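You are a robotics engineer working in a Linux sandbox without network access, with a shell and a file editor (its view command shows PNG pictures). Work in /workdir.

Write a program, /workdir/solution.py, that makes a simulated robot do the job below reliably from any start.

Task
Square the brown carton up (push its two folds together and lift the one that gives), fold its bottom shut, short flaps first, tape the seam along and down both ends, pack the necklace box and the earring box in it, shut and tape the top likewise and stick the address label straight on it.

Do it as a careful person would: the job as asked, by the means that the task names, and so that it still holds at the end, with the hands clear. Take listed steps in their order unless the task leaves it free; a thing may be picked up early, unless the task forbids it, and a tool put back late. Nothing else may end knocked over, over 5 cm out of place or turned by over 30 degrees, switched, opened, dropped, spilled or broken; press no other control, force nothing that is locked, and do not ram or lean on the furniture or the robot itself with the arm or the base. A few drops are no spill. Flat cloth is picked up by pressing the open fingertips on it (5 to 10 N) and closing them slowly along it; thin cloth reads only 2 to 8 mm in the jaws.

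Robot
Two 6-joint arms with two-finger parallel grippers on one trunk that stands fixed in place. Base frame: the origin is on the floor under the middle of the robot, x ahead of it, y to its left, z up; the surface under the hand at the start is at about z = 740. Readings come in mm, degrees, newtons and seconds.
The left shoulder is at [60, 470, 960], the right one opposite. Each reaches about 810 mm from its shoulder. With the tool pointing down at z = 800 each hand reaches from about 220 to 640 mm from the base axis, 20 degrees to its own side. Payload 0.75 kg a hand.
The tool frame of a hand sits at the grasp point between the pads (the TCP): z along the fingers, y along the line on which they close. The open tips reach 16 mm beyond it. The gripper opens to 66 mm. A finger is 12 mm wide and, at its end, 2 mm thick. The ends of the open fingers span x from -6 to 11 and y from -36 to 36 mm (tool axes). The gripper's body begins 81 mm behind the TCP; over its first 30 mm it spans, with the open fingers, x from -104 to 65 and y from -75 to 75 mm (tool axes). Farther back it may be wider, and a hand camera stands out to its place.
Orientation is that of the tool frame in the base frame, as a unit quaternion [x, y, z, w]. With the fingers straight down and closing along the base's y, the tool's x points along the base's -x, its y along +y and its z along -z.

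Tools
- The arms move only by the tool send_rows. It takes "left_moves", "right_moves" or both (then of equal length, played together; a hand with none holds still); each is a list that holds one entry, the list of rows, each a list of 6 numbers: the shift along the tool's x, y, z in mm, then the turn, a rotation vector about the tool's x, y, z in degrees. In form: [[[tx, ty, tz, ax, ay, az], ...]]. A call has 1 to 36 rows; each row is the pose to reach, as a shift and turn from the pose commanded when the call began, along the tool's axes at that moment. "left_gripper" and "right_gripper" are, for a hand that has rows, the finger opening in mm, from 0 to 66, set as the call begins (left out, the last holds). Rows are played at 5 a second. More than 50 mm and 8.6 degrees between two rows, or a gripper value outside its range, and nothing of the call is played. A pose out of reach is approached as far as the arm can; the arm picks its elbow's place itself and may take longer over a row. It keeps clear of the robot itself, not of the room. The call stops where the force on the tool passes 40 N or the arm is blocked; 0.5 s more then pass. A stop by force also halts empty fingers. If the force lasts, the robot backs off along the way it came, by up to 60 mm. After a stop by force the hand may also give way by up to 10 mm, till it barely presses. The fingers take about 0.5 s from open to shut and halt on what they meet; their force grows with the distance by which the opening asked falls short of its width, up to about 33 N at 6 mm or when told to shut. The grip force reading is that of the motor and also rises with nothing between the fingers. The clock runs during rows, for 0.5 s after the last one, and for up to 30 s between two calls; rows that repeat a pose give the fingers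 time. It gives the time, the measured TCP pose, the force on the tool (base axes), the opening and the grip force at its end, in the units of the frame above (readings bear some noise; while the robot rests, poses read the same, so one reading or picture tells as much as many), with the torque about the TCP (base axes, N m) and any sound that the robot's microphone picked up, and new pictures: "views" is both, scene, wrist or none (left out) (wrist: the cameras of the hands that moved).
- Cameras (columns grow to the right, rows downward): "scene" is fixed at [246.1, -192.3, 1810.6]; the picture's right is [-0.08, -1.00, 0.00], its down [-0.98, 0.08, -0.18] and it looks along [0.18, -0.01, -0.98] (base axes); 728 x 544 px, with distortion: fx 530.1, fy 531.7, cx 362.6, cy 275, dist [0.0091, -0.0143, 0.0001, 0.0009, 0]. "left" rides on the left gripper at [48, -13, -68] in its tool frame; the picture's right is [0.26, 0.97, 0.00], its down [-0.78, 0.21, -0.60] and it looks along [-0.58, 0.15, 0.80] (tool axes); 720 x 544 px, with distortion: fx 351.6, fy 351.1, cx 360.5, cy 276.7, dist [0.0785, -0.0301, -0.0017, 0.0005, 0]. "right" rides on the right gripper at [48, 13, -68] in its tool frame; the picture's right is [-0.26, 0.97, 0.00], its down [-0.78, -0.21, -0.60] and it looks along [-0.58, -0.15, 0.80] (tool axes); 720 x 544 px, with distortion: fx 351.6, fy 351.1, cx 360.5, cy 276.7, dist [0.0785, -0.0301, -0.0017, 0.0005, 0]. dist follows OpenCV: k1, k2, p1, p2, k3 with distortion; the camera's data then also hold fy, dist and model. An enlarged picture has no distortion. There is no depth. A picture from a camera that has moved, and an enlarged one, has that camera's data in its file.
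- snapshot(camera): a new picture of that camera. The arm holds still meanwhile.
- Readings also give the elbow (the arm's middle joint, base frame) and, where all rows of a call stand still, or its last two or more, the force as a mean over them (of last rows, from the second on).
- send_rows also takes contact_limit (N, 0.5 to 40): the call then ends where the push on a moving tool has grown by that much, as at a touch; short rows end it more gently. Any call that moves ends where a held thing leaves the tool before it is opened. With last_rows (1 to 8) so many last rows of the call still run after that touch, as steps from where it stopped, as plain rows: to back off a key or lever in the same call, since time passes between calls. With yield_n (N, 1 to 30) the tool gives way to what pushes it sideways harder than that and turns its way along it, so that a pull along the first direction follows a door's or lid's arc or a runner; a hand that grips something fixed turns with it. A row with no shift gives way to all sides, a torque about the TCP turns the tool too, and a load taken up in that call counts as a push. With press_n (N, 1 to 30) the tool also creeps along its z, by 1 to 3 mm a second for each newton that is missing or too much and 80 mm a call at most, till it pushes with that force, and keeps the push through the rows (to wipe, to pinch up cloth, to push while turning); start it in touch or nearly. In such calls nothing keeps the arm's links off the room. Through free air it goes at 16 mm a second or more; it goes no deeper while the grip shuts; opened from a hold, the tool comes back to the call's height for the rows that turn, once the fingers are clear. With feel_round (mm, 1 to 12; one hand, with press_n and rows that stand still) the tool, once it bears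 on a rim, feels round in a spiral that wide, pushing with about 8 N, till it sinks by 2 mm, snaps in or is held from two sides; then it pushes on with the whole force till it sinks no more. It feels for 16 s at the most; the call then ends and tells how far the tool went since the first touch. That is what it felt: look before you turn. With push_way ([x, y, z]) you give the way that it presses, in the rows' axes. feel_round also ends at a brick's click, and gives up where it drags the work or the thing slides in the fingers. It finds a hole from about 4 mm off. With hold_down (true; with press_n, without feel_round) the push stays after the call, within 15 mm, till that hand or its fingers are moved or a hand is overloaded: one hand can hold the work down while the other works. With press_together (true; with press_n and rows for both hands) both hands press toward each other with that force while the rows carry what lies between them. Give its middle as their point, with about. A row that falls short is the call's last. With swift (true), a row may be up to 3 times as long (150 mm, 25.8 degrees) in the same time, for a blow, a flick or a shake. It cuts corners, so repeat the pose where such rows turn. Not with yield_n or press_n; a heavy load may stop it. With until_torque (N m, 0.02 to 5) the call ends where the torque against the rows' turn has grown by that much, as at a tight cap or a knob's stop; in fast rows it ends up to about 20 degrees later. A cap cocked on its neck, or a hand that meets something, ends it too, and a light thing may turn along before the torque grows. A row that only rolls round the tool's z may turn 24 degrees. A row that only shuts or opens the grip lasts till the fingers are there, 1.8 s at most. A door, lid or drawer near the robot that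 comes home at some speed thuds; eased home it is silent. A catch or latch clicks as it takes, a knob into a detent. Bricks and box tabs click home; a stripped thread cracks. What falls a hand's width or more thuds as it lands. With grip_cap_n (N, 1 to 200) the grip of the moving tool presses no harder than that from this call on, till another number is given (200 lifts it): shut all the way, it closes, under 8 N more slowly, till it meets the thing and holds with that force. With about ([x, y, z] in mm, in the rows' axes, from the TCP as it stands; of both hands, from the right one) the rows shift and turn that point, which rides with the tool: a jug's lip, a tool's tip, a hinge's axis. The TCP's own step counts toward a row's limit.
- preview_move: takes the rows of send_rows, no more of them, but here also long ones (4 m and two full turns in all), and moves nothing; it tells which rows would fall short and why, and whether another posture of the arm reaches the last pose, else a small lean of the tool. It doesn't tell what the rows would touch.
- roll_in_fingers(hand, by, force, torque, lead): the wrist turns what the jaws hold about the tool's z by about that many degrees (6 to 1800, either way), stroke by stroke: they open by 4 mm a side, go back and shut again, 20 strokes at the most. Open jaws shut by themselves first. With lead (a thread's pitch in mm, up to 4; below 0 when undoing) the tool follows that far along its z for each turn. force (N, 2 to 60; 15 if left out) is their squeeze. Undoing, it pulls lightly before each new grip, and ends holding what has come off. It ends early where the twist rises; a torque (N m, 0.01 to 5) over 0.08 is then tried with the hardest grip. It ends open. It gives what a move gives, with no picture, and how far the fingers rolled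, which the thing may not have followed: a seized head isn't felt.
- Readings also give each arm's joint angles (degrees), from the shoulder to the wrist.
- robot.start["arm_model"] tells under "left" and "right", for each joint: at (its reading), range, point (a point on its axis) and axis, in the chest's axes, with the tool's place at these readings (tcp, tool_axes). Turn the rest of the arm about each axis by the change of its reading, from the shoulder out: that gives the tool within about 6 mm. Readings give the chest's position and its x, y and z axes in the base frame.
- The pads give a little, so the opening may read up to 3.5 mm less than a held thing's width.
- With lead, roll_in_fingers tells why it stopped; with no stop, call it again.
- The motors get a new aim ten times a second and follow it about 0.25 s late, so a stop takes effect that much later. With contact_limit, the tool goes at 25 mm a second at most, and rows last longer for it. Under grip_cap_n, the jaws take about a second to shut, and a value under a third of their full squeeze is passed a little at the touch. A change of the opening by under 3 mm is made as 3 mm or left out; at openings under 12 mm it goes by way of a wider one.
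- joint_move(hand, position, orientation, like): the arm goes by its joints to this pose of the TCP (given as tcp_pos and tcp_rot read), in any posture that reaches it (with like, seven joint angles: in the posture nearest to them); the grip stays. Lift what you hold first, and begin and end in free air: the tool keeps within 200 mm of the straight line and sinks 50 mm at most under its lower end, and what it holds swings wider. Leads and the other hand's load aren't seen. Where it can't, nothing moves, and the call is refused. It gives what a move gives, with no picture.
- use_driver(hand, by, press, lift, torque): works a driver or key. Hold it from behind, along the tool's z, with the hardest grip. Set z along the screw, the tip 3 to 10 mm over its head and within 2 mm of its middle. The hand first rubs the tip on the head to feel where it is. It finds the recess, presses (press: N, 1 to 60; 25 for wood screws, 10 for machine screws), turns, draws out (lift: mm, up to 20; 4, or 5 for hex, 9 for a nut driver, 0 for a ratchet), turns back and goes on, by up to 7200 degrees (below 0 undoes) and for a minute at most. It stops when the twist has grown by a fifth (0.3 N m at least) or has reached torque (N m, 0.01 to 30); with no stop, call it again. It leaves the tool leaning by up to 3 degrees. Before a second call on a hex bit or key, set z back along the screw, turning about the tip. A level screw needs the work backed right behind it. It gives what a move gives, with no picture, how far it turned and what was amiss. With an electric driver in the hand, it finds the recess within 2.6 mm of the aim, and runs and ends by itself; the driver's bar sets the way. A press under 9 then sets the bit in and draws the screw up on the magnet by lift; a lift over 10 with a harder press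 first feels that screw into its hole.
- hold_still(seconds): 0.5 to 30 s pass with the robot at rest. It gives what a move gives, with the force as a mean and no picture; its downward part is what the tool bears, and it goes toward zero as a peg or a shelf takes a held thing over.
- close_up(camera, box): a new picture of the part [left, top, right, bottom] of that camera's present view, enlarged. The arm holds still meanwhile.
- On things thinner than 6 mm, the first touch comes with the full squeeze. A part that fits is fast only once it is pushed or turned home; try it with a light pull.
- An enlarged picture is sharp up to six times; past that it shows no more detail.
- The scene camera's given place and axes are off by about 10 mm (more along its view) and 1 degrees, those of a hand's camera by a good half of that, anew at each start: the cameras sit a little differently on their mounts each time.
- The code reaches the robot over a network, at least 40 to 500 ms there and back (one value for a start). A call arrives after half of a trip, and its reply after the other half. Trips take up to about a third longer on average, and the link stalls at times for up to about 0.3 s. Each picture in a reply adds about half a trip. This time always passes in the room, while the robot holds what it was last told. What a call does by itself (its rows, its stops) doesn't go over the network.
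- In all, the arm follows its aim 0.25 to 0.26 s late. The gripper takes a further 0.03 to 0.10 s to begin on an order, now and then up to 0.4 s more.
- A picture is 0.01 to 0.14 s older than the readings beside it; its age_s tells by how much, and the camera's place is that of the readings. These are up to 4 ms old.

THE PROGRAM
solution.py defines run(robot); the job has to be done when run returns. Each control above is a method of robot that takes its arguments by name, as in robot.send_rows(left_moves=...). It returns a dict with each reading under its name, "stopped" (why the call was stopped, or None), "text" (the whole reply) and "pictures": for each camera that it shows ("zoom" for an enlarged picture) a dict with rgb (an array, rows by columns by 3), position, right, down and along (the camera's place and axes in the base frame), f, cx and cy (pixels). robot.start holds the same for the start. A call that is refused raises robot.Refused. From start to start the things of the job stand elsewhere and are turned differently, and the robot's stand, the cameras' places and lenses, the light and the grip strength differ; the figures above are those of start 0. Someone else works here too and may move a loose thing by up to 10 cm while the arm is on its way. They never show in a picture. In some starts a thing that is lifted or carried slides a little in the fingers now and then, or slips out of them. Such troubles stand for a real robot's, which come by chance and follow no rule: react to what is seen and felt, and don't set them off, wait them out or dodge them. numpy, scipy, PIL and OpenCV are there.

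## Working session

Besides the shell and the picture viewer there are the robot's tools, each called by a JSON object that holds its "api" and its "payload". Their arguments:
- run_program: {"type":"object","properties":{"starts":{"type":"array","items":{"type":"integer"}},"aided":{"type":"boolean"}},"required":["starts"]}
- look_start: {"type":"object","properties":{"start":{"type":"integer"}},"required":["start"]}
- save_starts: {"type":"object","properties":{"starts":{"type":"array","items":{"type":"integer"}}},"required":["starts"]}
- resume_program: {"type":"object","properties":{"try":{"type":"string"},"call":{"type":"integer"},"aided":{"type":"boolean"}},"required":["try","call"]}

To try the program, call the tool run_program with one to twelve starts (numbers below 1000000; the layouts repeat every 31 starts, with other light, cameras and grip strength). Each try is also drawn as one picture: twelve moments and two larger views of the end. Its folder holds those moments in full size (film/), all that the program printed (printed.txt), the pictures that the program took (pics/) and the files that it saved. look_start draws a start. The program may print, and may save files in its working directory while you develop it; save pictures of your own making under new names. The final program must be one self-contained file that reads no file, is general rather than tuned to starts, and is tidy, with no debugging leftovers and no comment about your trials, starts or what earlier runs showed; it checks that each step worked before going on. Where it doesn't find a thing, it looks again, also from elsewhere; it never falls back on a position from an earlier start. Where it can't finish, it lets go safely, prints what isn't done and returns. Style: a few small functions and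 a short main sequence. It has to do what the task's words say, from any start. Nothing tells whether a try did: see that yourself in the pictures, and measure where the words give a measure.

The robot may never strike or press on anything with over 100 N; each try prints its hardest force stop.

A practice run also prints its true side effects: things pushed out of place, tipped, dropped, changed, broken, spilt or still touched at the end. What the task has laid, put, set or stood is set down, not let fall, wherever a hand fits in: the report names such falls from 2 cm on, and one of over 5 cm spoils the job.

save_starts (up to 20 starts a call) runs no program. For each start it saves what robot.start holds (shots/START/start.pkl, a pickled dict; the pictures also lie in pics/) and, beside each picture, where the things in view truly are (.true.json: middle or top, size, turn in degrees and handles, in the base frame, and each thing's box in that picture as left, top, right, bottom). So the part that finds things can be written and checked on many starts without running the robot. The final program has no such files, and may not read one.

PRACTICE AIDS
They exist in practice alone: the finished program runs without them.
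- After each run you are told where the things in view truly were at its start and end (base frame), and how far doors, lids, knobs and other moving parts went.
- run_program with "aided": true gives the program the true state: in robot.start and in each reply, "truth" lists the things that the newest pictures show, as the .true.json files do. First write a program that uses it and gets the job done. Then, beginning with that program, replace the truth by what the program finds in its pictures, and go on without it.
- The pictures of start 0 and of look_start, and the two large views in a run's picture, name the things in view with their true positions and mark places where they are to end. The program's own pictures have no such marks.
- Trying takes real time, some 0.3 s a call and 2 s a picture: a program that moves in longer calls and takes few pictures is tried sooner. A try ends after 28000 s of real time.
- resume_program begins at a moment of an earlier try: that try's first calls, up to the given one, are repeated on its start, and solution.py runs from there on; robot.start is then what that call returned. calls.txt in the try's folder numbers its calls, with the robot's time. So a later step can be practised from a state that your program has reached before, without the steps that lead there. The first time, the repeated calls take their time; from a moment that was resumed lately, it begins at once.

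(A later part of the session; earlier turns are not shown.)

```bash
cd /workdir; cat mk; cat dev/lib0.py dev/vis0.py dev/lib1.py
```

```text
#!/bin/sh
cd /workdir; cat dev/lib0.py dev/vis0.py dev/lib1.py dev/calib.py dev/col.py $(for f in "$@"; do echo dev/$f.py; done) > solution.py; python3 -m py_compile solution.py
import json, time, pickle
import numpy as np
import cv2
from scipy.spatial.transform import Rotation as Rot, Slerp

def unit(v):
    v = np.asarray(v, float); return v/np.linalg.norm(v)
def rot(axis, deg):
    return Rot.from_rotvec(unit(axis)*np.radians(deg)).as_matrix()
def tool(z, y):
    z = unit(z); y = unit(np.asarray(y, float)-z*np.dot(y, z))
    return np.column_stack([np.cross(y, z), y, z])
def ang(A, B):
    return np.degrees(Rot.from_matrix(A.T@B).magnitude())
def pose(r, h):
    return np.array(r[h+'_tcp_pos']), Rot.from_quat(r[h+'_tcp_rot']).as_matrix()
DOWN = tool([0,0,-1],[0,1,0])
np.set_printoptions(precision=1, suppress=True, linewidth=200)

SIDE = {'left': 1, 'right': -1}
UPPER, FORE, HAND = 305.9, 300.0, 199.8
LO = np.array([-175, -104, 2, -175, -105, -175.]); HI = np.array([175, 70, 178, 175, 126, 175.])
FLANGE = np.array([[0,0,1],[0,1,0],[-1,0,0.]])
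def rx(a):
    c, s = np.cos(np.radians(a)), np.sin(np.radians(a)); return np.array([[1,0,0],[0,c,-s],[0,s,c]])
def ry(a):
    c, s = np.cos(np.radians(a)), np.sin(np.radians(a)); return np.array([[c,0,s],[0,1,0],[-s,0,c]])
def rz(a):
    c, s = np.cos(np.radians(a)), np.sin(np.radians(a)); return np.array([[c,-s,0],[s,c,0],[0,0,1]])
def chain(h, q):
    s = SIDE[h]
    base = np.array([60, 470*s, 960.]); A = rz(-s*q[0])
    elbow = base + A@ry(q[1]-78.75)@[UPPER,0,0]
    F = A@ry(q[1]+q[2]-90); wrist = elbow + F[:,0]*FORE
    G = F@rx(-s*q[3]); H = G@ry(q[4]); R = H@rx(-s*q[5])@FLANGE
    p = wrist + R[:,2]*HAND
    axes = np.array([[0,0,-s], A[:,1], A[:,1], -s*F[:,0], G[:,1], -s*R[:,2]])
    pts = np.array([base, base, elbow, wrist, wrist, wrist])
    return p, R, axes, pts
def fk(h, q):
    return chain(h, q)[:2]
def jac(h, q):
    p, R, axes, pts = chain(h, q)
    return np.vstack([np.cross(axes, p-pts).T/1000, axes.T])
def ik_all(h, p, R):
    s = SIDE[h]
    w = np.asarray(p, float) - R[:,2]*HAND - [60, 470*s, 960]
    d = np.linalg.norm(w)
    if d > UPPER+FORE-0.5 or d < 20: return []
    az = np.degrees(np.arctan2(w[1], w[0])); el = np.degrees(np.arcsin(w[2]/d))
    e1 = el + np.degrees(np.arccos((UPPER**2+d*d-FORE**2)/(2*UPPER*d)))
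    e2 = el - np.degrees(np.arccos((FORE**2+d*d-UPPER**2)/(2*FORE*d)))
    q2 = 78.75-e1; q3 = 90-q2-e2
    M = (rz(az)@ry(-e2)).T@R@FLANGE.T
    b = np.degrees(np.arccos(np.clip(M[0,0], -1, 1)))
    a = np.degrees(np.arctan2(M[1,0], -M[2,0])); c = np.degrees(np.arctan2(M[0,1], M[0,2]))
    wrap = lambda v: (v+180) % 360-180
    return [np.array([-s*az, q2, q3, wrap(-s*(a+k)), m*b, wrap(-s*(c+k))]) for k, m in ((0, 1), (180, -1))]
def ik(h, p, R, near):
    sol = ik_all(h, p, R)
    return min(sol, key=lambda q: np.abs(q-near).sum()) if sol else None
def joints(r, h):
    return np.delete(np.array(r[h+'_joint angles'], float), 2)

class Log:
    def __init__(self, robot):
        self.robot = robot; self.start = robot.start; self.Refused = robot.Refused; self.calls = []
    def __getattr__(self, name):
        def f(**kw):
            r = getattr(self.robot, name)(**kw)
            self.calls.append((name, kw, {k: v for k, v in r.items() if k != 'pictures'}))
            extra={k: v for k, v in r.items() if not k.startswith(('stopped', 'left', 'right', 'chest')) and k not in ('stops so far', 'taken', 't', 'text', 'pictures', 'truth', 'stopped')}
            if extra: print('  EXTRA', r.get('t'), name, str(extra)[:300])
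            return r
        return f
    def save(self, extra=None):
        pickle.dump((self.calls, extra), open('log.pkl', 'wb'))
def cam_of(pic):
    return np.array(pic['position'],float), np.column_stack([pic['right'],pic['down'],pic['along']])
def intr(pic):
    K=np.array([[pic['f'],0,pic['cx']],[0,pic.get('fy',pic['f']),pic['cy']],[0,0,1.]])
    return K,np.array(pic.get('dist',np.zeros(5)),float)
def ortho(C):
    u,_,v=np.linalg.svd(C); return u@v
def proj(pic,P,cam=None):
    c,C=cam or pic.get('cam') or cam_of(pic); K,d=intr(pic)
    X=(np.asarray(P,float)-c)@C; x=X[...,0]/X[...,2]; y=X[...,1]/X[...,2]; r2=x*x+y*y
    g=1+d[0]*r2+d[1]*r2*r2+d[4]*r2**3
    xd=x*g+2*d[2]*x*y+d[3]*(r2+2*x*x); yd=y*g+d[2]*(r2+2*y*y)+2*d[3]*x*y
    out=np.stack([xd*K[0,0]+K[0,2],yd*K[1,1]+K[1,2]],-1)
    out[(X[...,2]<1)|(r2>2.5)]=-1e4
    return out
def rays(pic,uv,cam=None):
    c,C=cam or pic.get('cam') or cam_of(pic); K,d=intr(pic)
    n=cv2.undistortPoints(np.asarray(uv,float).reshape(-1,1,2),K,d).reshape(-1,2)
    return np.column_stack([n,np.ones(len(n))])@C.T
def onplane(pic,uv,z,cam=None):
    c,C=cam or pic.get('cam') or cam_of(pic); r=rays(pic,uv,cam); return c+r*((z-c[2])/r[:,2])[:,None]
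import re
SAG = np.array([0, -.22, -.11, -.67, -.66, 0]); FRIC = np.array([.17, .49, .12, .14, .17, .15]); LOADF = np.array([0, .09, .09, 0, 0, 0])
def gravity(h, q):
    p, R, ax, pts = chain(h, q)
    ms = [(.8, (pts[1]+pts[2])/2, 1), (.3, pts[2]*.7+pts[3]*.3, 2), (.4, pts[2]*.2+pts[3]*.8, 3), (.15, pts[3]+R[:,2]*50, 4), (.55, p-R[:,2]*105-R[:,0]*10, 5)]
    t = np.zeros(6)
    for m, x, l in ms:
        t[:l+1] += m*.00981*np.einsum('ij,ij->i', np.cross(x-pts[:l+1], [0,0,-1]), ax[:l+1])
    return t
GIVE = np.array([.18, .18, .2, .75, .75, 2.3])
def wrench(force, arm):
    return np.r_[force, np.cross(arm, force)/1000]
def lag(h, q, way, load):
    g = gravity(h, q); extra = jac(h, q).T@load
    return SAG*g - GIVE*extra + way*(FRIC+LOADF*np.abs(g+extra))
def quat(R): return Rot.from_matrix(R).as_quat().tolist()
def between(a, b, t):
    return a[0]+(b[0]-a[0])*t, a[1]@Rot.from_rotvec(Rot.from_matrix(a[1].T@b[1]).as_rotvec()*t).as_matrix()

class Arm:
    def __init__(self, h):
        self.h = h; self.off = np.zeros(6); self.mount = np.zeros(6); self.cmd = None
        self.bias = np.zeros(6); self.way = np.zeros(6); self.push = np.zeros(6); self.weight = (0, np.zeros(3))
    def read(self, r):
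        h = self.h; p, R = pose(r, h); q = joints(r, h)
        fine = ik(h, p, R, q)
        if fine is not None and np.abs(fine-q).max() < 1: q = fine
        self.q = q+self.off; self.p, self.R = fk(h, self.q); self.force = np.array(r[h+'_wrist_force']); self.moment = np.array(r[h+'_moment']); self.opening = r[h+'_opening']
    def set_offsets(self, off, mount):
        self.q = self.q+off-self.off; self.goal = self.goal+off-self.off; self.off, self.mount = off, mount
        self.p, self.R = fk(self.h, self.q); self.aim = fk(self.h, self.goal)
    def order(self, q, push=np.zeros(6)):
        step = q-self.goal
        self.way = np.clip(self.way+step/.15, -1, 1); self.goal = q
        self.aim = fk(self.h, q); self.push = push
        load = push+wrench(-Z*self.weight[0], self.aim[1]@self.weight[1])
        return fk(self.h, q-self.off+lag(self.h, q, self.way, load)+self.bias)

class Bot:
    def __init__(self, robot):
        self.robot = robot; self.arms = {h: Arm(h) for h in SIDE}; self.L = self.arms['left']; self.R = self.arms['right']
        self.scene_error = np.zeros(6); self.took(robot.start)
    def took(self, r):
        self.r = r
        if 'truth' in r: self.truth = {t['name'].replace('brown carton ', ''): t for t in r['truth']}
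        if 'left_tcp_pos' in r:
            for a in self.arms.values(): a.read(r)
            self.t = r['t']
        return r
    def jump(self, h, p, R, near=None):
        a = self.arms[h]; q = ik(h, p, R, a.q if near is None else near)
        a.goal = a.q; a.bias[:] = 0; cmd = a.order(q)
        r = self.took(self.robot.joint_move(hand=h, position=cmd[0].tolist(), orientation=quat(cmd[1]), like=np.insert(q-a.off, 2, 0).tolist()))
        a.cmd = cmd
        if r['stopped']: print('STOP jump', r['stopped'])
    def play(self, cmds, grip={}, **kw):
        rows = {h: [self.arms[h].cmd] for h in cmds}
        for step in zip(*cmds.values()):
            n = int(max(max(np.linalg.norm(c[0]-rows[h][-1][0])/48, ang(c[1], rows[h][-1][1])/8.2) for h, c in zip(cmds, step)))+1
            for h, c in zip(cmds, step): rows[h] += [between(rows[h][-1], c, (i+1)/n) for i in range(n)]
        cmds = {h: c[1:] for h, c in rows.items()}
        n = len(next(iter(cmds.values())))
        for i in range(0, n, 36):
            args = dict(kw)
            for h, c in cmds.items():
                p0, R0 = self.arms[h].cmd
                args[h+'_moves'] = [[np.append(R0.T@(p-p0), np.degrees(Rot.from_matrix(R0.T@R).as_rotvec())).tolist() for p, R in c[i:i+36]]]
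                if h in grip: args[h+'_gripper'] = grip[h]
            r = self.took(self.robot.send_rows(**args))
            for h, c in cmds.items(): self.arms[h].cmd = c[i:i+36][-1]
            DEVLOG.append({h: {k: np.copy(v) for k, v in vars(a).items() if k in ('q', 'goal', 'way', 'push', 'force', 'moment', 'opening', 'bias')} for h, a in self.arms.items()})
            if r['stopped'] or 'short' in r['text']:
                print('STOP', r['t'], str(r['stopped'])[:70], [l for l in r['text'].split('\n') if 'short' in l])
            if r['stopped']:
                for h in cmds: self.jump(h, self.arms[h].p, self.arms[h].R)
                return False
        return True
    def follow(self, paths, grip={}, speed=20, turn=5, **kw):
        """paths: hand -> list of true poses (equal lengths)"""
        dense = {h: [] for h in paths}; last = {h: (*self.arms[h].aim, self.arms[h].push) for h in paths}
        paths = {h: [(np.asarray(w[0], float), w[1], w[2] if len(w) > 2 else np.zeros(6)) for w in ws] for h, ws in paths.items()}
        for k in range(len(next(iter(paths.values())))):
            n = max(max(np.linalg.norm(np.asarray(w[k][0])-last[h][0])/speed, ang(w[k][1], last[h][1])/turn, np.linalg.norm(w[k][2]-last[h][2])/2) for h, w in paths.items())
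            n = max(1, int(np.ceil(n)))
            for h, w in paths.items():
                nxt = w[k]
                dense[h] += [(*between(last[h], nxt, t), last[h][2]+(nxt[2]-last[h][2])*t) for t in np.arange(1, n+1)/n]; last[h] = nxt
        cmds = {}
        for h, w in dense.items():
            a = self.arms[h]; cmds[h] = []
            for p, R, push in w:
                q = ik(h, p, R, a.goal)
                if q is None or (q < LO).any() or (q > HI).any(): raise RuntimeError(f'{h} cannot reach {p} {q}')
                cmds[h].append(a.order(q, push))
        return self.play(cmds, grip, **kw)
    def swing(self, goals, grip={}):
        n = 1
        for h, q in goals.items():
            poses = [fk(h, g) for g in np.linspace(self.arms[h].goal, q, 13)]
            n = max(n, *(12*max(np.linalg.norm(u[0]-v[0])/34, ang(u[1], v[1])/6.5) for u, v in zip(poses, poses[1:])))
        steps = np.linspace(0, 1, int(n)+2)[1:].tolist()+[1]
        starts = {h: self.arms[h].goal for h in goals}
        return self.play({h: [self.arms[h].order(starts[h]+(q-starts[h])*t) for t in steps] for h, q in goals.items()}, grip)
    def view(self, cam='scene', box=None):
        h = None if cam == 'scene' else cam
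        v = dict(self.look(cam, box), hand=h, q=h and self.arms[h].q-self.arms[h].off)
        v['grey'] = cv2.cvtColor(v['rgb'], cv2.COLOR_RGB2GRAY)
        v['cam'] = true_cam(v, self.arms[h].off, self.arms[h].mount) if h else true_cam(v, None, self.scene_error)
        return v
    def go(self, h, *poses, grip=None, **kw):
        return self.follow({h: list(poses)}, {} if grip is None else {h: grip}, **kw)
    def grip(self, h, w, **kw):
        return self.play({h: [self.arms[h].cmd]*2}, {h: w}, **kw)
    def settle(self, *hands, tol=1.2, tries=3):
        for _ in range(tries):
            cmds = {}
            for h in hands:
                a = self.arms[h]; e = a.goal-a.q
                if np.linalg.norm(a.aim[0]-a.p) < tol and np.abs(e).max() < .6: continue
                big = np.abs(e) > .06
                a.bias += np.where(big & (e*a.way > 0), e*.9, 0); a.way = np.where(big, np.sign(e), a.way)
                cmds[h] = [a.order(a.goal, a.push)]*2
            if not cmds: return
            self.play(cmds)
    def look(self, cam='scene', box=None):
        r = self.took(self.robot.snapshot(camera=cam) if box is None else self.robot.close_up(camera=cam, box=[int(v) for v in box]))
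        return r['pictures'][cam if box is None else 'zoom']
    def say(self, tag=''):
        s = f'{self.t:.0f}s {tag}:'
        for a in self.arms.values():
            if a.cmd is not None: s += f' {a.h[0].upper()}{a.p.round().astype(int)} e{a.p-a.aim[0]} F{a.force.round().astype(int)}' + (f' o{a.opening}' if 0 < a.opening < 66 else '')
        print(re.sub(' +', ' ', s))
    def state(self, tag=''):
        t = self.truth; c = t.get('brown carton')
        s = f'   [{tag}] ' + (f"front {c['centre']} yaw {c['yaw']} tilt {c['tilt']} " if c else '')
        s += ' '.join(f"{''.join(w[0] for w in k.split())}={v['now']:.0f}" for k, v in sorted(t.items()) if 'now' in v)
        print(s)
    def brief(self, tag=''):
        t = self.truth; c = t.get('brown carton')
        s = f'{self.t:.0f}s {tag}: ' + (f"{[round(v) for v in c['centre']]} y{c['yaw']:.0f} t{c['tilt']} " if c else '')
        s += ' '.join(f"{''.join(w[0] for w in k.split())}={v['now']:.0f}" for k, v in sorted(t.items()) if 'now' in v and abs(v['now']) > 1.5 and k not in ('back wall', 'right wall'))
        for a in self.arms.values(): s += f' {a.h[0].upper()}e{(a.p-a.aim[0]).round().astype(int)}'
        print(re.sub(' +', ' ', s))
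def dev_save(b, name, **extra):
    st = {h: {k: v for k, v in vars(a).items()} for h, a in b.arms.items()}
    pickle.dump((st, {k: v for k, v in vars(b).items() if k not in ('robot', 'arms', 'L', 'R', 'r')}, extra), open(f'state_{name}.pkl', 'wb'))
    print('SAVED', name, 'after call', len(b.robot.calls), 't', b.t)
def dev_load(robot, path):
    b = Bot(robot); st, rest, extra = pickle.load(open('/workdir/runs/'+path, 'rb'))
    for h, a in b.arms.items(): vars(a).update(st[h])
    vars(b).update(rest)
    return b
def lean(toward, deg, y):
    """tool whose fingers point down and, by deg, along the level direction toward"""
    return tool(unit(toward)*np.sin(np.radians(deg))-np.array([0,0,np.cos(np.radians(deg))]), y)
def tip(p, R):
    return np.asarray(p, float)-R@[2.5, 0, 16], R
X, Y, Z = np.eye(3)
DEVLOG = []
```

```bash
cd /workdir; cat dev/calib.py dev/col.py dev/k1.py
```

```text
from scipy.optimize import least_squares
def eye_pose(h, place, target, roll=0, dip=12):
    """Tool pose that puts the hand's camera at place, with target dip degrees above the picture's middle."""
    s = SIDE[h]
    mount = ortho(np.array([[.26*s, .97, 0], [-.78, .21*s, -.6], [-.58, .15*s, .8]]).T)
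    along = unit(np.asarray(target, float)-place); down = unit(Z-along*along[2])
    R = np.column_stack([np.cross(down, along), down, along])@rz(roll)@rx(-dip)@mount.T
    return place-R@[48, -13*s, -68], R
def true_cam(view, off, mount):
    h, q = view['hand'], view['q']; c, C = cam_of(view); C = ortho(C)
    if h is None:
        return c+mount[:3], Rot.from_rotvec(np.radians(mount[3:])).as_matrix()@C
    (p0, R0), (p1, R1) = fk(h, q), fk(h, q+off)
    return p1+R1@(R0.T@(c-p0)+mount[:3]), R1@rx(mount[3])@ry(mount[4])@R0.T@C
def board_frame(centre, yaw=0, tilt=30):
    return centre, rz(yaw)@ry(tilt)@np.array([[0, 0, 1], [-1, 0, 0], [0, -1, 0.]])
def warp(view, P, cam=None):
    uv = proj(view, P, cam).astype(np.float32)
    return cv2.remap(view['grey'], uv[..., 0], uv[..., 1], cv2.INTER_LINEAR)
def match_board(ref, view, board):
    """Pixels of the same spots of the leaflet in two views."""
    o, B = board; size = np.array([760, 520])
    place = lambda xy: o+(xy-size/2)@B[:, :2].T
    grid = np.dstack(np.meshgrid(np.arange(size[0]), np.arange(size[1]))).astype(float)
    a, b = warp(ref, place(grid)), warp(view, place(grid))
    sift = cv2.SIFT_create(contrastThreshold=.02)
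    (ka, da), (kb, db) = sift.detectAndCompute(a, None), sift.detectAndCompute(b, None)
    if min(len(ka), len(kb)) < 20: return None
    m = [x for x, y in cv2.BFMatcher().knnMatch(da, db, 2) if x.distance < .8*y.distance]
    if len(m) < 15: return None
    pa, pb = np.array([ka[x.queryIdx].pt for x in m]), np.array([kb[x.trainIdx].pt for x in m])
    H, good = cv2.findHomography(pa, pb, cv2.RANSAC, 2.)
    if H is None or good.sum() < 15: return None
    spots = cv2.goodFeaturesToTrack(a, 300, .02, 9).reshape(-1, 2).astype(int)
    a = cv2.GaussianBlur(a, (0, 0), 1)
    for _ in range(2):
        b = cv2.GaussianBlur(warp(view, place(cv2.perspectiveTransform(grid, H))), (0, 0), 1)
        pa, pb = [], []
        for x, y in spots[(spots >= 16).all(1) & (spots < size-16).all(1)]:
            s = cv2.matchTemplate(b[y-15:y+16, x-15:x+16], a[y-11:y+12, x-11:x+12], cv2.TM_CCOEFF_NORMED)
            j, i = np.unravel_index(s.argmax(), s.shape)
            if s[j, i] > .9 and 0 < min(i, j) and max(i, j) < 8:
                pa.append([x, y]); pb.append([x+i-4+peak(*s[j, i-1:i+2]), y+j-4+peak(*s[j-1:j+2, i])])
        if len(pa) < 20: return None
        pa, pb = np.array(pa, float), cv2.perspectiveTransform(np.array([pb], float), H)[0]
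        H, good = cv2.findHomography(pa, pb, cv2.RANSAC, .7)
        if H is None or good.sum() < 20: return None
    good = good.ravel() > 0
    return proj(ref, place(pa[good])), proj(view, place(pb[good]))
def peak(a, b, c):
    return .5*(a-c)/min(a-2*b+c, -1e-9)
SPREAD = np.array(([1, .6, .6, 2, 2, 3]+[8, 8, 8, .5, .5, .01])*2+[15, 15, 15, 1.2, 1.2, 1.2]+[150, 15, .05])
def fit_board(ref, pairs, centre):
    """Joint offsets and camera mounts of both arms, the scene camera's error, and the leaflet's plane."""
    def parts(x):
        return {'left': (x[:6], x[6:12]), 'right': (x[12:18], x[18:24]), None: (None, x[24:30])}
    def spots(x, uv):
        o, B = board_frame(centre+x[30]*X, x[31], 30+x[32]); cam = true_cam(ref, *parts(x)[ref['hand']])
        d = rays(ref, uv, cam)
        return cam[0]+d*((o-cam[0])@B[:, 2]/(d@B[:, 2]))[:, None]
    def misses(y):
        x = y*SPREAD
        return np.concatenate([(proj(v, spots(x, a), true_cam(v, *parts(x)[v['hand']]))-b).ravel() for v, a, b in pairs]+[y])
    y = least_squares(misses, np.zeros(len(SPREAD)), max_nfev=15).x
    fit = least_squares(misses, y, loss='soft_l1', f_scale=.5, max_nfev=15); x = fit.x*SPREAD
    P = spots(x, np.vstack([a for _, a, _ in pairs]))
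    return parts(x), board_frame(np.median(P, 0), x[31], 30+x[32]), np.median(np.abs(fit.fun))
LOOKS = {'right': [((280, -480, 1160), -50), ((470, -480, 1160), 100), ((280, 50, 1040), 150), ((280, 50, 1160), 50), ((280, -80, 1040), -50)],
         'left': [((470, 120, 1040), 0), ((380, 120, 1160), -100), ((280, -150, 1160), -100), ((470, -20, 940), 0), ((280, -20, 1160), 150)]}
PARK = {'left': np.array([45, -25, 110, 0, 90, 0.])*[0, 1, 1, 1, 1, 1]+[-10, 0, 0, 0, 0, 0], 'right': np.array([-25, -25, 110, 0, 90, 0.])}
def upright(h, p, R):
    sol = ik_all(h, p, R)
    return sol[0] if sol and (sol[0] > LO+2).all() and (sol[0] < HI-2).all() else None
def calibrate(b):
    centre = np.array([740, -200, 870.]); pairs = []
    def glance(h, place, roll, dip=12):
        q = upright(h, *eye_pose(h, np.array(place, float), centre, roll, dip))
        if q is None: return None
        b.swing({h: q})
        return b.view(h)
    def add(view):
        m = view and match_board(ref, view, board)
        if m: pairs.append((view, *m))
        print('view', view and view['hand'], m and len(m[0]))
    for h in SIDE: b.jump(h, *fk(h, b.arms[h].q))
    b.swing(PARK)
    ref = glance('right', (300, -250, 1040), 0, 20); board = board_frame(centre)
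    for h in LOOKS:
        for place, roll in LOOKS[h]:
            add(glance(h, place, roll))
            if len(pairs) == 2:
                _, board, _ = fit_board(ref, pairs, centre); centre = board[0]
        b.swing({h: PARK[h]})
    scene = b.view('scene')
    uv = proj(scene, [board[0]+board[1]@[i, j, 0] for i in (-220, 220) for j in (-160, 160)])
    add(b.view('scene', box_round(scene, uv)))
    parts, board, miss = fit_board(ref, pairs, centre)
    for h in SIDE: b.arms[h].set_offsets(*parts[h])
    b.scene_error = parts[None][1]; b.board = board
    print('calibrated', miss, parts, board)
    return ref, pairs
def box_round(pic, uv, pad=0):
    size = np.array(pic['rgb'].shape[1::-1])
    return np.r_[np.clip(uv.min(0)-pad, 0, size-40), np.clip(uv.max(0)+pad, 40, size)]
import itertools
class Box:
    def __init__(self, centre, R, size):
        self.c, self.R, self.half = np.asarray(centre, float), R, np.asarray(size, float)/2
    def moved(self, p, R):
        return Box(p+R@self.c, R@self.R, self.half*2)
    def skin(self, step=12):
        g = np.stack(np.meshgrid(*[np.linspace(-1, 1, int(2*a/step)+2) for a in self.half]), -1).reshape(-1, 3)
        return self.c+(g[np.abs(g).max(1) > .999]*self.half)@self.R.T
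def span(lo, hi):
    return Box(np.add(lo, hi)/2, np.eye(3), np.abs(np.subtract(hi, lo)))
def rod(a, b, width):
    return Box((a+b)/2, tool(b-a, [.1, .2, 1]), (width, width, np.linalg.norm(b-a)))
BODY = [span((-22, -75, -103), (22, 75, -81)), span((-104, -22, -111), (-22, 22, -96)), span((-125, -22, -145), (-22, 22, -111)),
        span((22, -24, -92), (65, 24, -66)), span((-32, -32, -200), (32, 32, -103))]
BODY_SKIN = np.vstack([box.skin(14) for box in BODY])
FINGER = np.vstack([np.linspace(np.add(a, np.subtract(b, a)*t), np.add(c, np.subtract(d, c)*t), 8) for t in (0, .5, 1)
                    for a, b, c, d in (((-1, 0, 16), (9, 0, 16), (-34, 4, -62), (31, 4, -62)), ((-1, 2, 16), (9, 2, 16), (-34, 33, -62), (31, 33, -62)))])
def hull(h, q, opening):
    """Balls that cover the hand and the arm. The fingertips may touch, so theirs have a radius below zero."""
    p, R, _, pts = chain(h, q)
    finger = FINGER+[0, opening/2, 0]; slack = -18*np.clip((finger[:, 2]+50)/66, 0, 1)
    arm = np.vstack([np.linspace(pts[3], pts[2], 9), np.linspace(pts[2], pts[1], 7)[1:5]])
    hand = p+np.vstack([finger, finger*[1, -1, 1], BODY_SKIN])@R.T
    return np.vstack([hand, arm]), np.r_[slack, slack, np.zeros(len(BODY_SKIN)), np.full(len(arm), 42)]
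def arm_boxes(h, q, opening):
    p, R, _, pts = chain(h, q); w = opening/2
    fingers = [span((-34, -w-33, -81), (31, w+33, -25)), span((-17, -w-17, -25), (20, w+17, 16))]
    return [box.moved(p, R) for box in BODY+fingers]+[rod(pts[3], pts[2], 76), rod(pts[2], pts[1], 80)]
def gaps(P, radii, boxes):
    R = np.hstack([b.R for b in boxes]); shift = np.concatenate([b.c@b.R for b in boxes]); half = np.concatenate([b.half for b in boxes])
    d = (np.abs(P@R-shift)-half).reshape(len(P), -1, 3); out = np.maximum(d, 0)
    depth = np.minimum(np.maximum(np.maximum(d[..., 0], d[..., 1]), d[..., 2]), 0)
    return (np.sqrt(np.einsum('ijk,ijk->ij', out, out))+depth-radii[:, None]).min(0)
def clearances(h, q, opening, boxes, load=None, touch=False):
    P, radii = hull(h, q, opening)
    if load is not None:
        p, R = fk(h, q); P = np.vstack([P, p+load@R.T]); radii = np.r_[radii, np.zeros(len(load))]
    return gaps(P, radii if touch else np.maximum(radii, 0), boxes)
def clearance(h, q, opening, boxes, load=None):
    return clearances(h, q, opening, boxes, load, True).min()
def joint_margin(q):
    return min((q-LO).min(), (HI-q).min(), q[2]-12)
def trace(h, poses, q):
    qs = []
    for last, pose_ in zip(poses[:1]+poses, poses):
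        parts = 1+int(ang(last[1], pose_[1])/15)
        for k in range(parts):
            new = ik(h, *(pose_ if k == parts-1 else between(last, pose_, (k+1)/parts)), q)
            if new is None or joint_margin(new) < 2 or new[4]*np.sign(q[4]) < 12 or np.abs(new-q).max() > 60: return None
            q = new
        qs.append(q)
    return qs
def rate(h, poses, opening, rooms, bar=-99, load=None, enough=30):
    """The best way of the arm through these poses: its score and its joint angles."""
    best = (bar, None)
    for first in ik_all(h, *poses[0]):
        qs = trace(h, poses, first)
        if qs is None: continue
        cost = max(max(0, 20-joint_margin(q))*.6+max(0, 25-abs(q[4]))*.5 for q in qs)+.03*np.abs(np.diff(qs, axis=0)).sum()+.02*abs(first[3])
        score = enough-cost
        for q, room in list(zip(qs, rooms))[::-1]:
            if score <= best[0]: break
            score = min(score, clearance(h, q, opening, room, load)-cost)
        if score > best[0]: best = (score, qs)
    return best
def choose(h, options, opening, rooms, load=None, bar=-25):
    """options: key -> poses. Gives the key, the poses and the joint angles of the one with most room."""
    best = (bar, None, None)
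    for key, poses in options.items():
        score, qs = rate(h, poses, opening, rooms if isinstance(rooms[0], list) else [rooms]*len(poses), best[0], load)
        if qs: best = (score, key, qs)
    if best[1] is None: raise RuntimeError(f'the {h} hand has no way')
    print('   choose', h, np.round(best[1], 1), 'score', round(best[0]), best[2][0].round(), best[2][-1].round())
    return best[1], options[best[1]], best[2]
SWEEP = np.array([10, 9, 7, 3.5, 3.5, 2.5])
def route(h, a, b, opening, boxes, load=None):
    """Joint angles to pass on a free way from a to b."""
    ends = [(q, clearances(h, q, opening, boxes, load)-3) for q in (a, b)]
    def free(u, v):
        for t in sorted(np.linspace(0, 1, int(np.abs(v-u)@SWEEP/30)+2)[1:], key=lambda t: abs(t-.6)):
            q = u+(v-u)*t; need = np.minimum(25, np.minimum(*(gap+np.abs(q-end)@SWEEP*.04 for end, gap in ends)))
            if (clearances(h, q, opening, boxes, load) < need).any(): return False
        return True
    def raised(q, dz):
        p, R = fk(h, q); up = ik(h, p+dz*Z, R, q)
        return up if up is not None and joint_margin(up) > 2 and np.abs(up-q).max() < 60 else np.clip(q-[0, dz/8, 0, 0, 0, 0], LO+2, HI-2)
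    for via in [[]]+[[raised(q, dz) for q in qs] for dz in (60, 130, 220) for qs in ((a,), (b,), (a, b))]:
        if all(free(u, v) for u, v in zip([a]+via, via+[b])): return via+[b]
    rng = np.random.default_rng(0); trees = [[a]], [[b]]
    nearest = lambda tree, q: min(tree, key=lambda way: np.abs(way[-1]-q)@SWEEP)
    for k in range(1500):
        aim = np.clip(a+(b-a)*rng.random()+rng.normal(size=6)*[25, 25, 25, 40, 35, 40]-[0, 15, 0, 0, 0, 0], LO+3, HI-3)
        way = nearest(trees[k % 2], aim); step = aim-way[-1]
        q = way[-1]+step*min(1, rng.choice([60, 200, 500])/(np.abs(step)@SWEEP))
        if not free(way[-1], q): continue
        trees[k % 2].append(way+[q]); rest = nearest(trees[1-k % 2], q)
        if free(q, rest[-1]):
            way = (way+[q]+rest[::-1])[::1-2*(k % 2)]; short = []
            while len(way) > 1:
                way = way[next(i for i in range(len(way)-1, 0, -1) if i == 1 or free(way[0], way[i])):]; short.append(way[0])
            return short
    raise RuntimeError(f'the {h} arm has no free way')
def other(h): return 'left' if h == 'right' else 'right'
def around(b, h, boxes):
    a = b.arms[other(h)]
    return boxes+arm_boxes(a.h, a.goal, a.opening)
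def travel(b, h, q, boxes, grip=None, load=None):
    a = b.arms[h]
    for via in route(h, a.goal, q, a.opening if grip is None else grip, around(b, h, boxes), load):
        b.swing({h: via}, {} if grip is None else {h: grip})
    if np.abs(a.q-q).max() > 12: print('POSTURE', a.q, q); b.jump(h, *fk(h, q), q)
def aimed(heading, dip, roll=0):
    """Tool that points along heading, dipped; without roll it closes level and its block is up."""
    return rz(heading)@ry(dip-90)@DOWN@rz(roll)
def finger_at(P, R, y=0):
    return np.asarray(P, float)-R@[4, y, 16], R

LONG, WIDE, TALL, FLAP, CARD = 210, 150, 101, 75, 3.5
class Carton:
    """Squared carton: x along the seam, z out of the end whose flaps are in work, the origin in its middle."""
    def __init__(self, centre, R):
        self.c, self.R = np.asarray(centre, float), R
    def at(self, x, y, z):
        return self.c+self.R@[x, y, z]
    def flap(self, side, end, angle):
        """Middle of the hinge, way to the free edge and outward normal. side: 0, 2 short flaps; 1, 3 long ones."""
        out = rz(90*side)@X; short = side % 2 == 0; s, c = np.sin(np.radians(angle)), np.cos(np.radians(angle))
        hinge = out*(LONG if short else WIDE)/2+Z*end*(TALL/2-CARD*short)
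        return self.at(*hinge), self.R@(Z*end*c-out*s), self.R@(Z*end*s+out*c)
    def boxes(self, upper=(0, 0, 0, 0), lower=(0, 0, 0, 0)):
        parts = []
        for side in range(4):
            out = rz(90*side)@X; deep, wide = (LONG, WIDE) if side % 2 == 0 else (WIDE, LONG)
            parts.append(Box(self.at(*out*(deep+CARD)/2), self.R@rz(90*side), (CARD, wide, TALL)))
            for end, angles in ((1, upper), (-1, lower)):
                if angles[side] is None: continue
                hinge, way, normal = self.flap(side, end, angles[side])
                parts.append(Box(hinge+way*FLAP/2+normal*CARD/2, np.column_stack([normal, np.cross(way, normal), way]), (CARD, wide, FLAP)))
        return parts
def dev_room(truth):
    room = [span((250, -700, 660), (1100, 1000, 740)), span((-400, -650, 633), (175, 650, 835))]
    for n in ('necklace box', 'earring box', 'label feeder', 'red tape gun'):
        if n in truth: t = truth[n]; room.append(Box(t['centre'], rz(t['yaw']), t['size']))
    if 'carton leaflet' in truth:
        t = truth['carton leaflet']; o, B = board_frame(np.array(t['centre']), t['yaw']+90); room.append(Box(o, B, (420, 301, 10)))
    return room
TRUTH7 = {'necklace box': dict(centre=[426, 289, 755], size=[50, 120, 30], yaw=180), 'earring box': dict(centre=[341, 282, 757], size=[50, 70, 34], yaw=-69),
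          'label feeder': dict(centre=[533, 206, 777], size=[120, 118, 75], yaw=-122), 'red tape gun': dict(centre=[424, -465, 769], size=[307, 125, 58], yaw=16),
          'carton leaflet': dict(centre=[731, -118, 873], yaw=-83)}
def over(yaw): return rz(yaw)@DOWN
C7 = Carton((416, -62, 818.5), rz(-89)@np.column_stack([X, Z, -Y]))
def chuck(c, y, z, x, tilt, flip):
    """right hand, open, tips along the carton's y"""
    R = c.R@rot(Y, -tilt)@tool(-X, Y*flip)
    return finger_at(c.at(x, y, z), R)
def turned(c, pivot, deg, lift):
    Q = rot(c.R[:, 0], deg)
    return Carton(pivot+Q@(c.c-pivot)+lift*Z, Q@c.R)
def jaw(c, h, y, z, squeeze, tilt, flip):
    """open hand against an end wall, tips along the carton's y, wrist toward +z by tilt"""
    s = SIDE[h]
    return finger_at(c.at(-s*(108.5-squeeze), y, z), c.R@rot(Y, s*tilt)@tool(s*X, Y*flip))
def nip(c, h, y, depth, dip, flip):
    """jaws on the free edge of a short flap"""
    return c.at(-SIDE[h]*106.75, y, 122-depth), c.R@rx(-dip)@tool(-Z, X*flip)
def nipl(c, x, depth, slant, flip):
    """right jaws on the free edge of the upper long flap"""
    return c.at(x, 76.75, 125.5-depth), c.R@ry(slant)@tool(-Z, Y*flip)
def rolled(c, deg, shift):
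    return Carton(c.c+shift, rot(c.R[:, 0], -deg)@c.R)
def tipping(c, shift, swirl):
    return [Carton(c.c+shift*d/90+l*Z, rz(swirl*np.sin(np.radians(2*d)))@rot(c.R[:, 0], -d)@c.R) for d, l in ((0,0),(10,45),(25,80),(45,95),(65,90),(90,70),(90,46))]
def nips(c, lean_, flip, y=55, z=108):
    """right jaws on the right short flap, from above and from its free end"""
    return c.at(106.75, y, z), c.R@rx(lean_)@tool(-Y, X*flip)
def tipped(c, to, yaw):
    out=[]
    for d, l in ((0,0),(10,55),(25,100),(45,120),(65,120),(90,100),(90,47)):
        out.append(Carton(np.r_[c.c[:2]+(np.array(to)-c.c[:2])*d/90, c.c[2]+l], rz(yaw*d/90)@rot(c.R[:,0],-d)@c.R))
    return out
def back(p, d): return p[0]-d*p[1][:,2], p[1]
```

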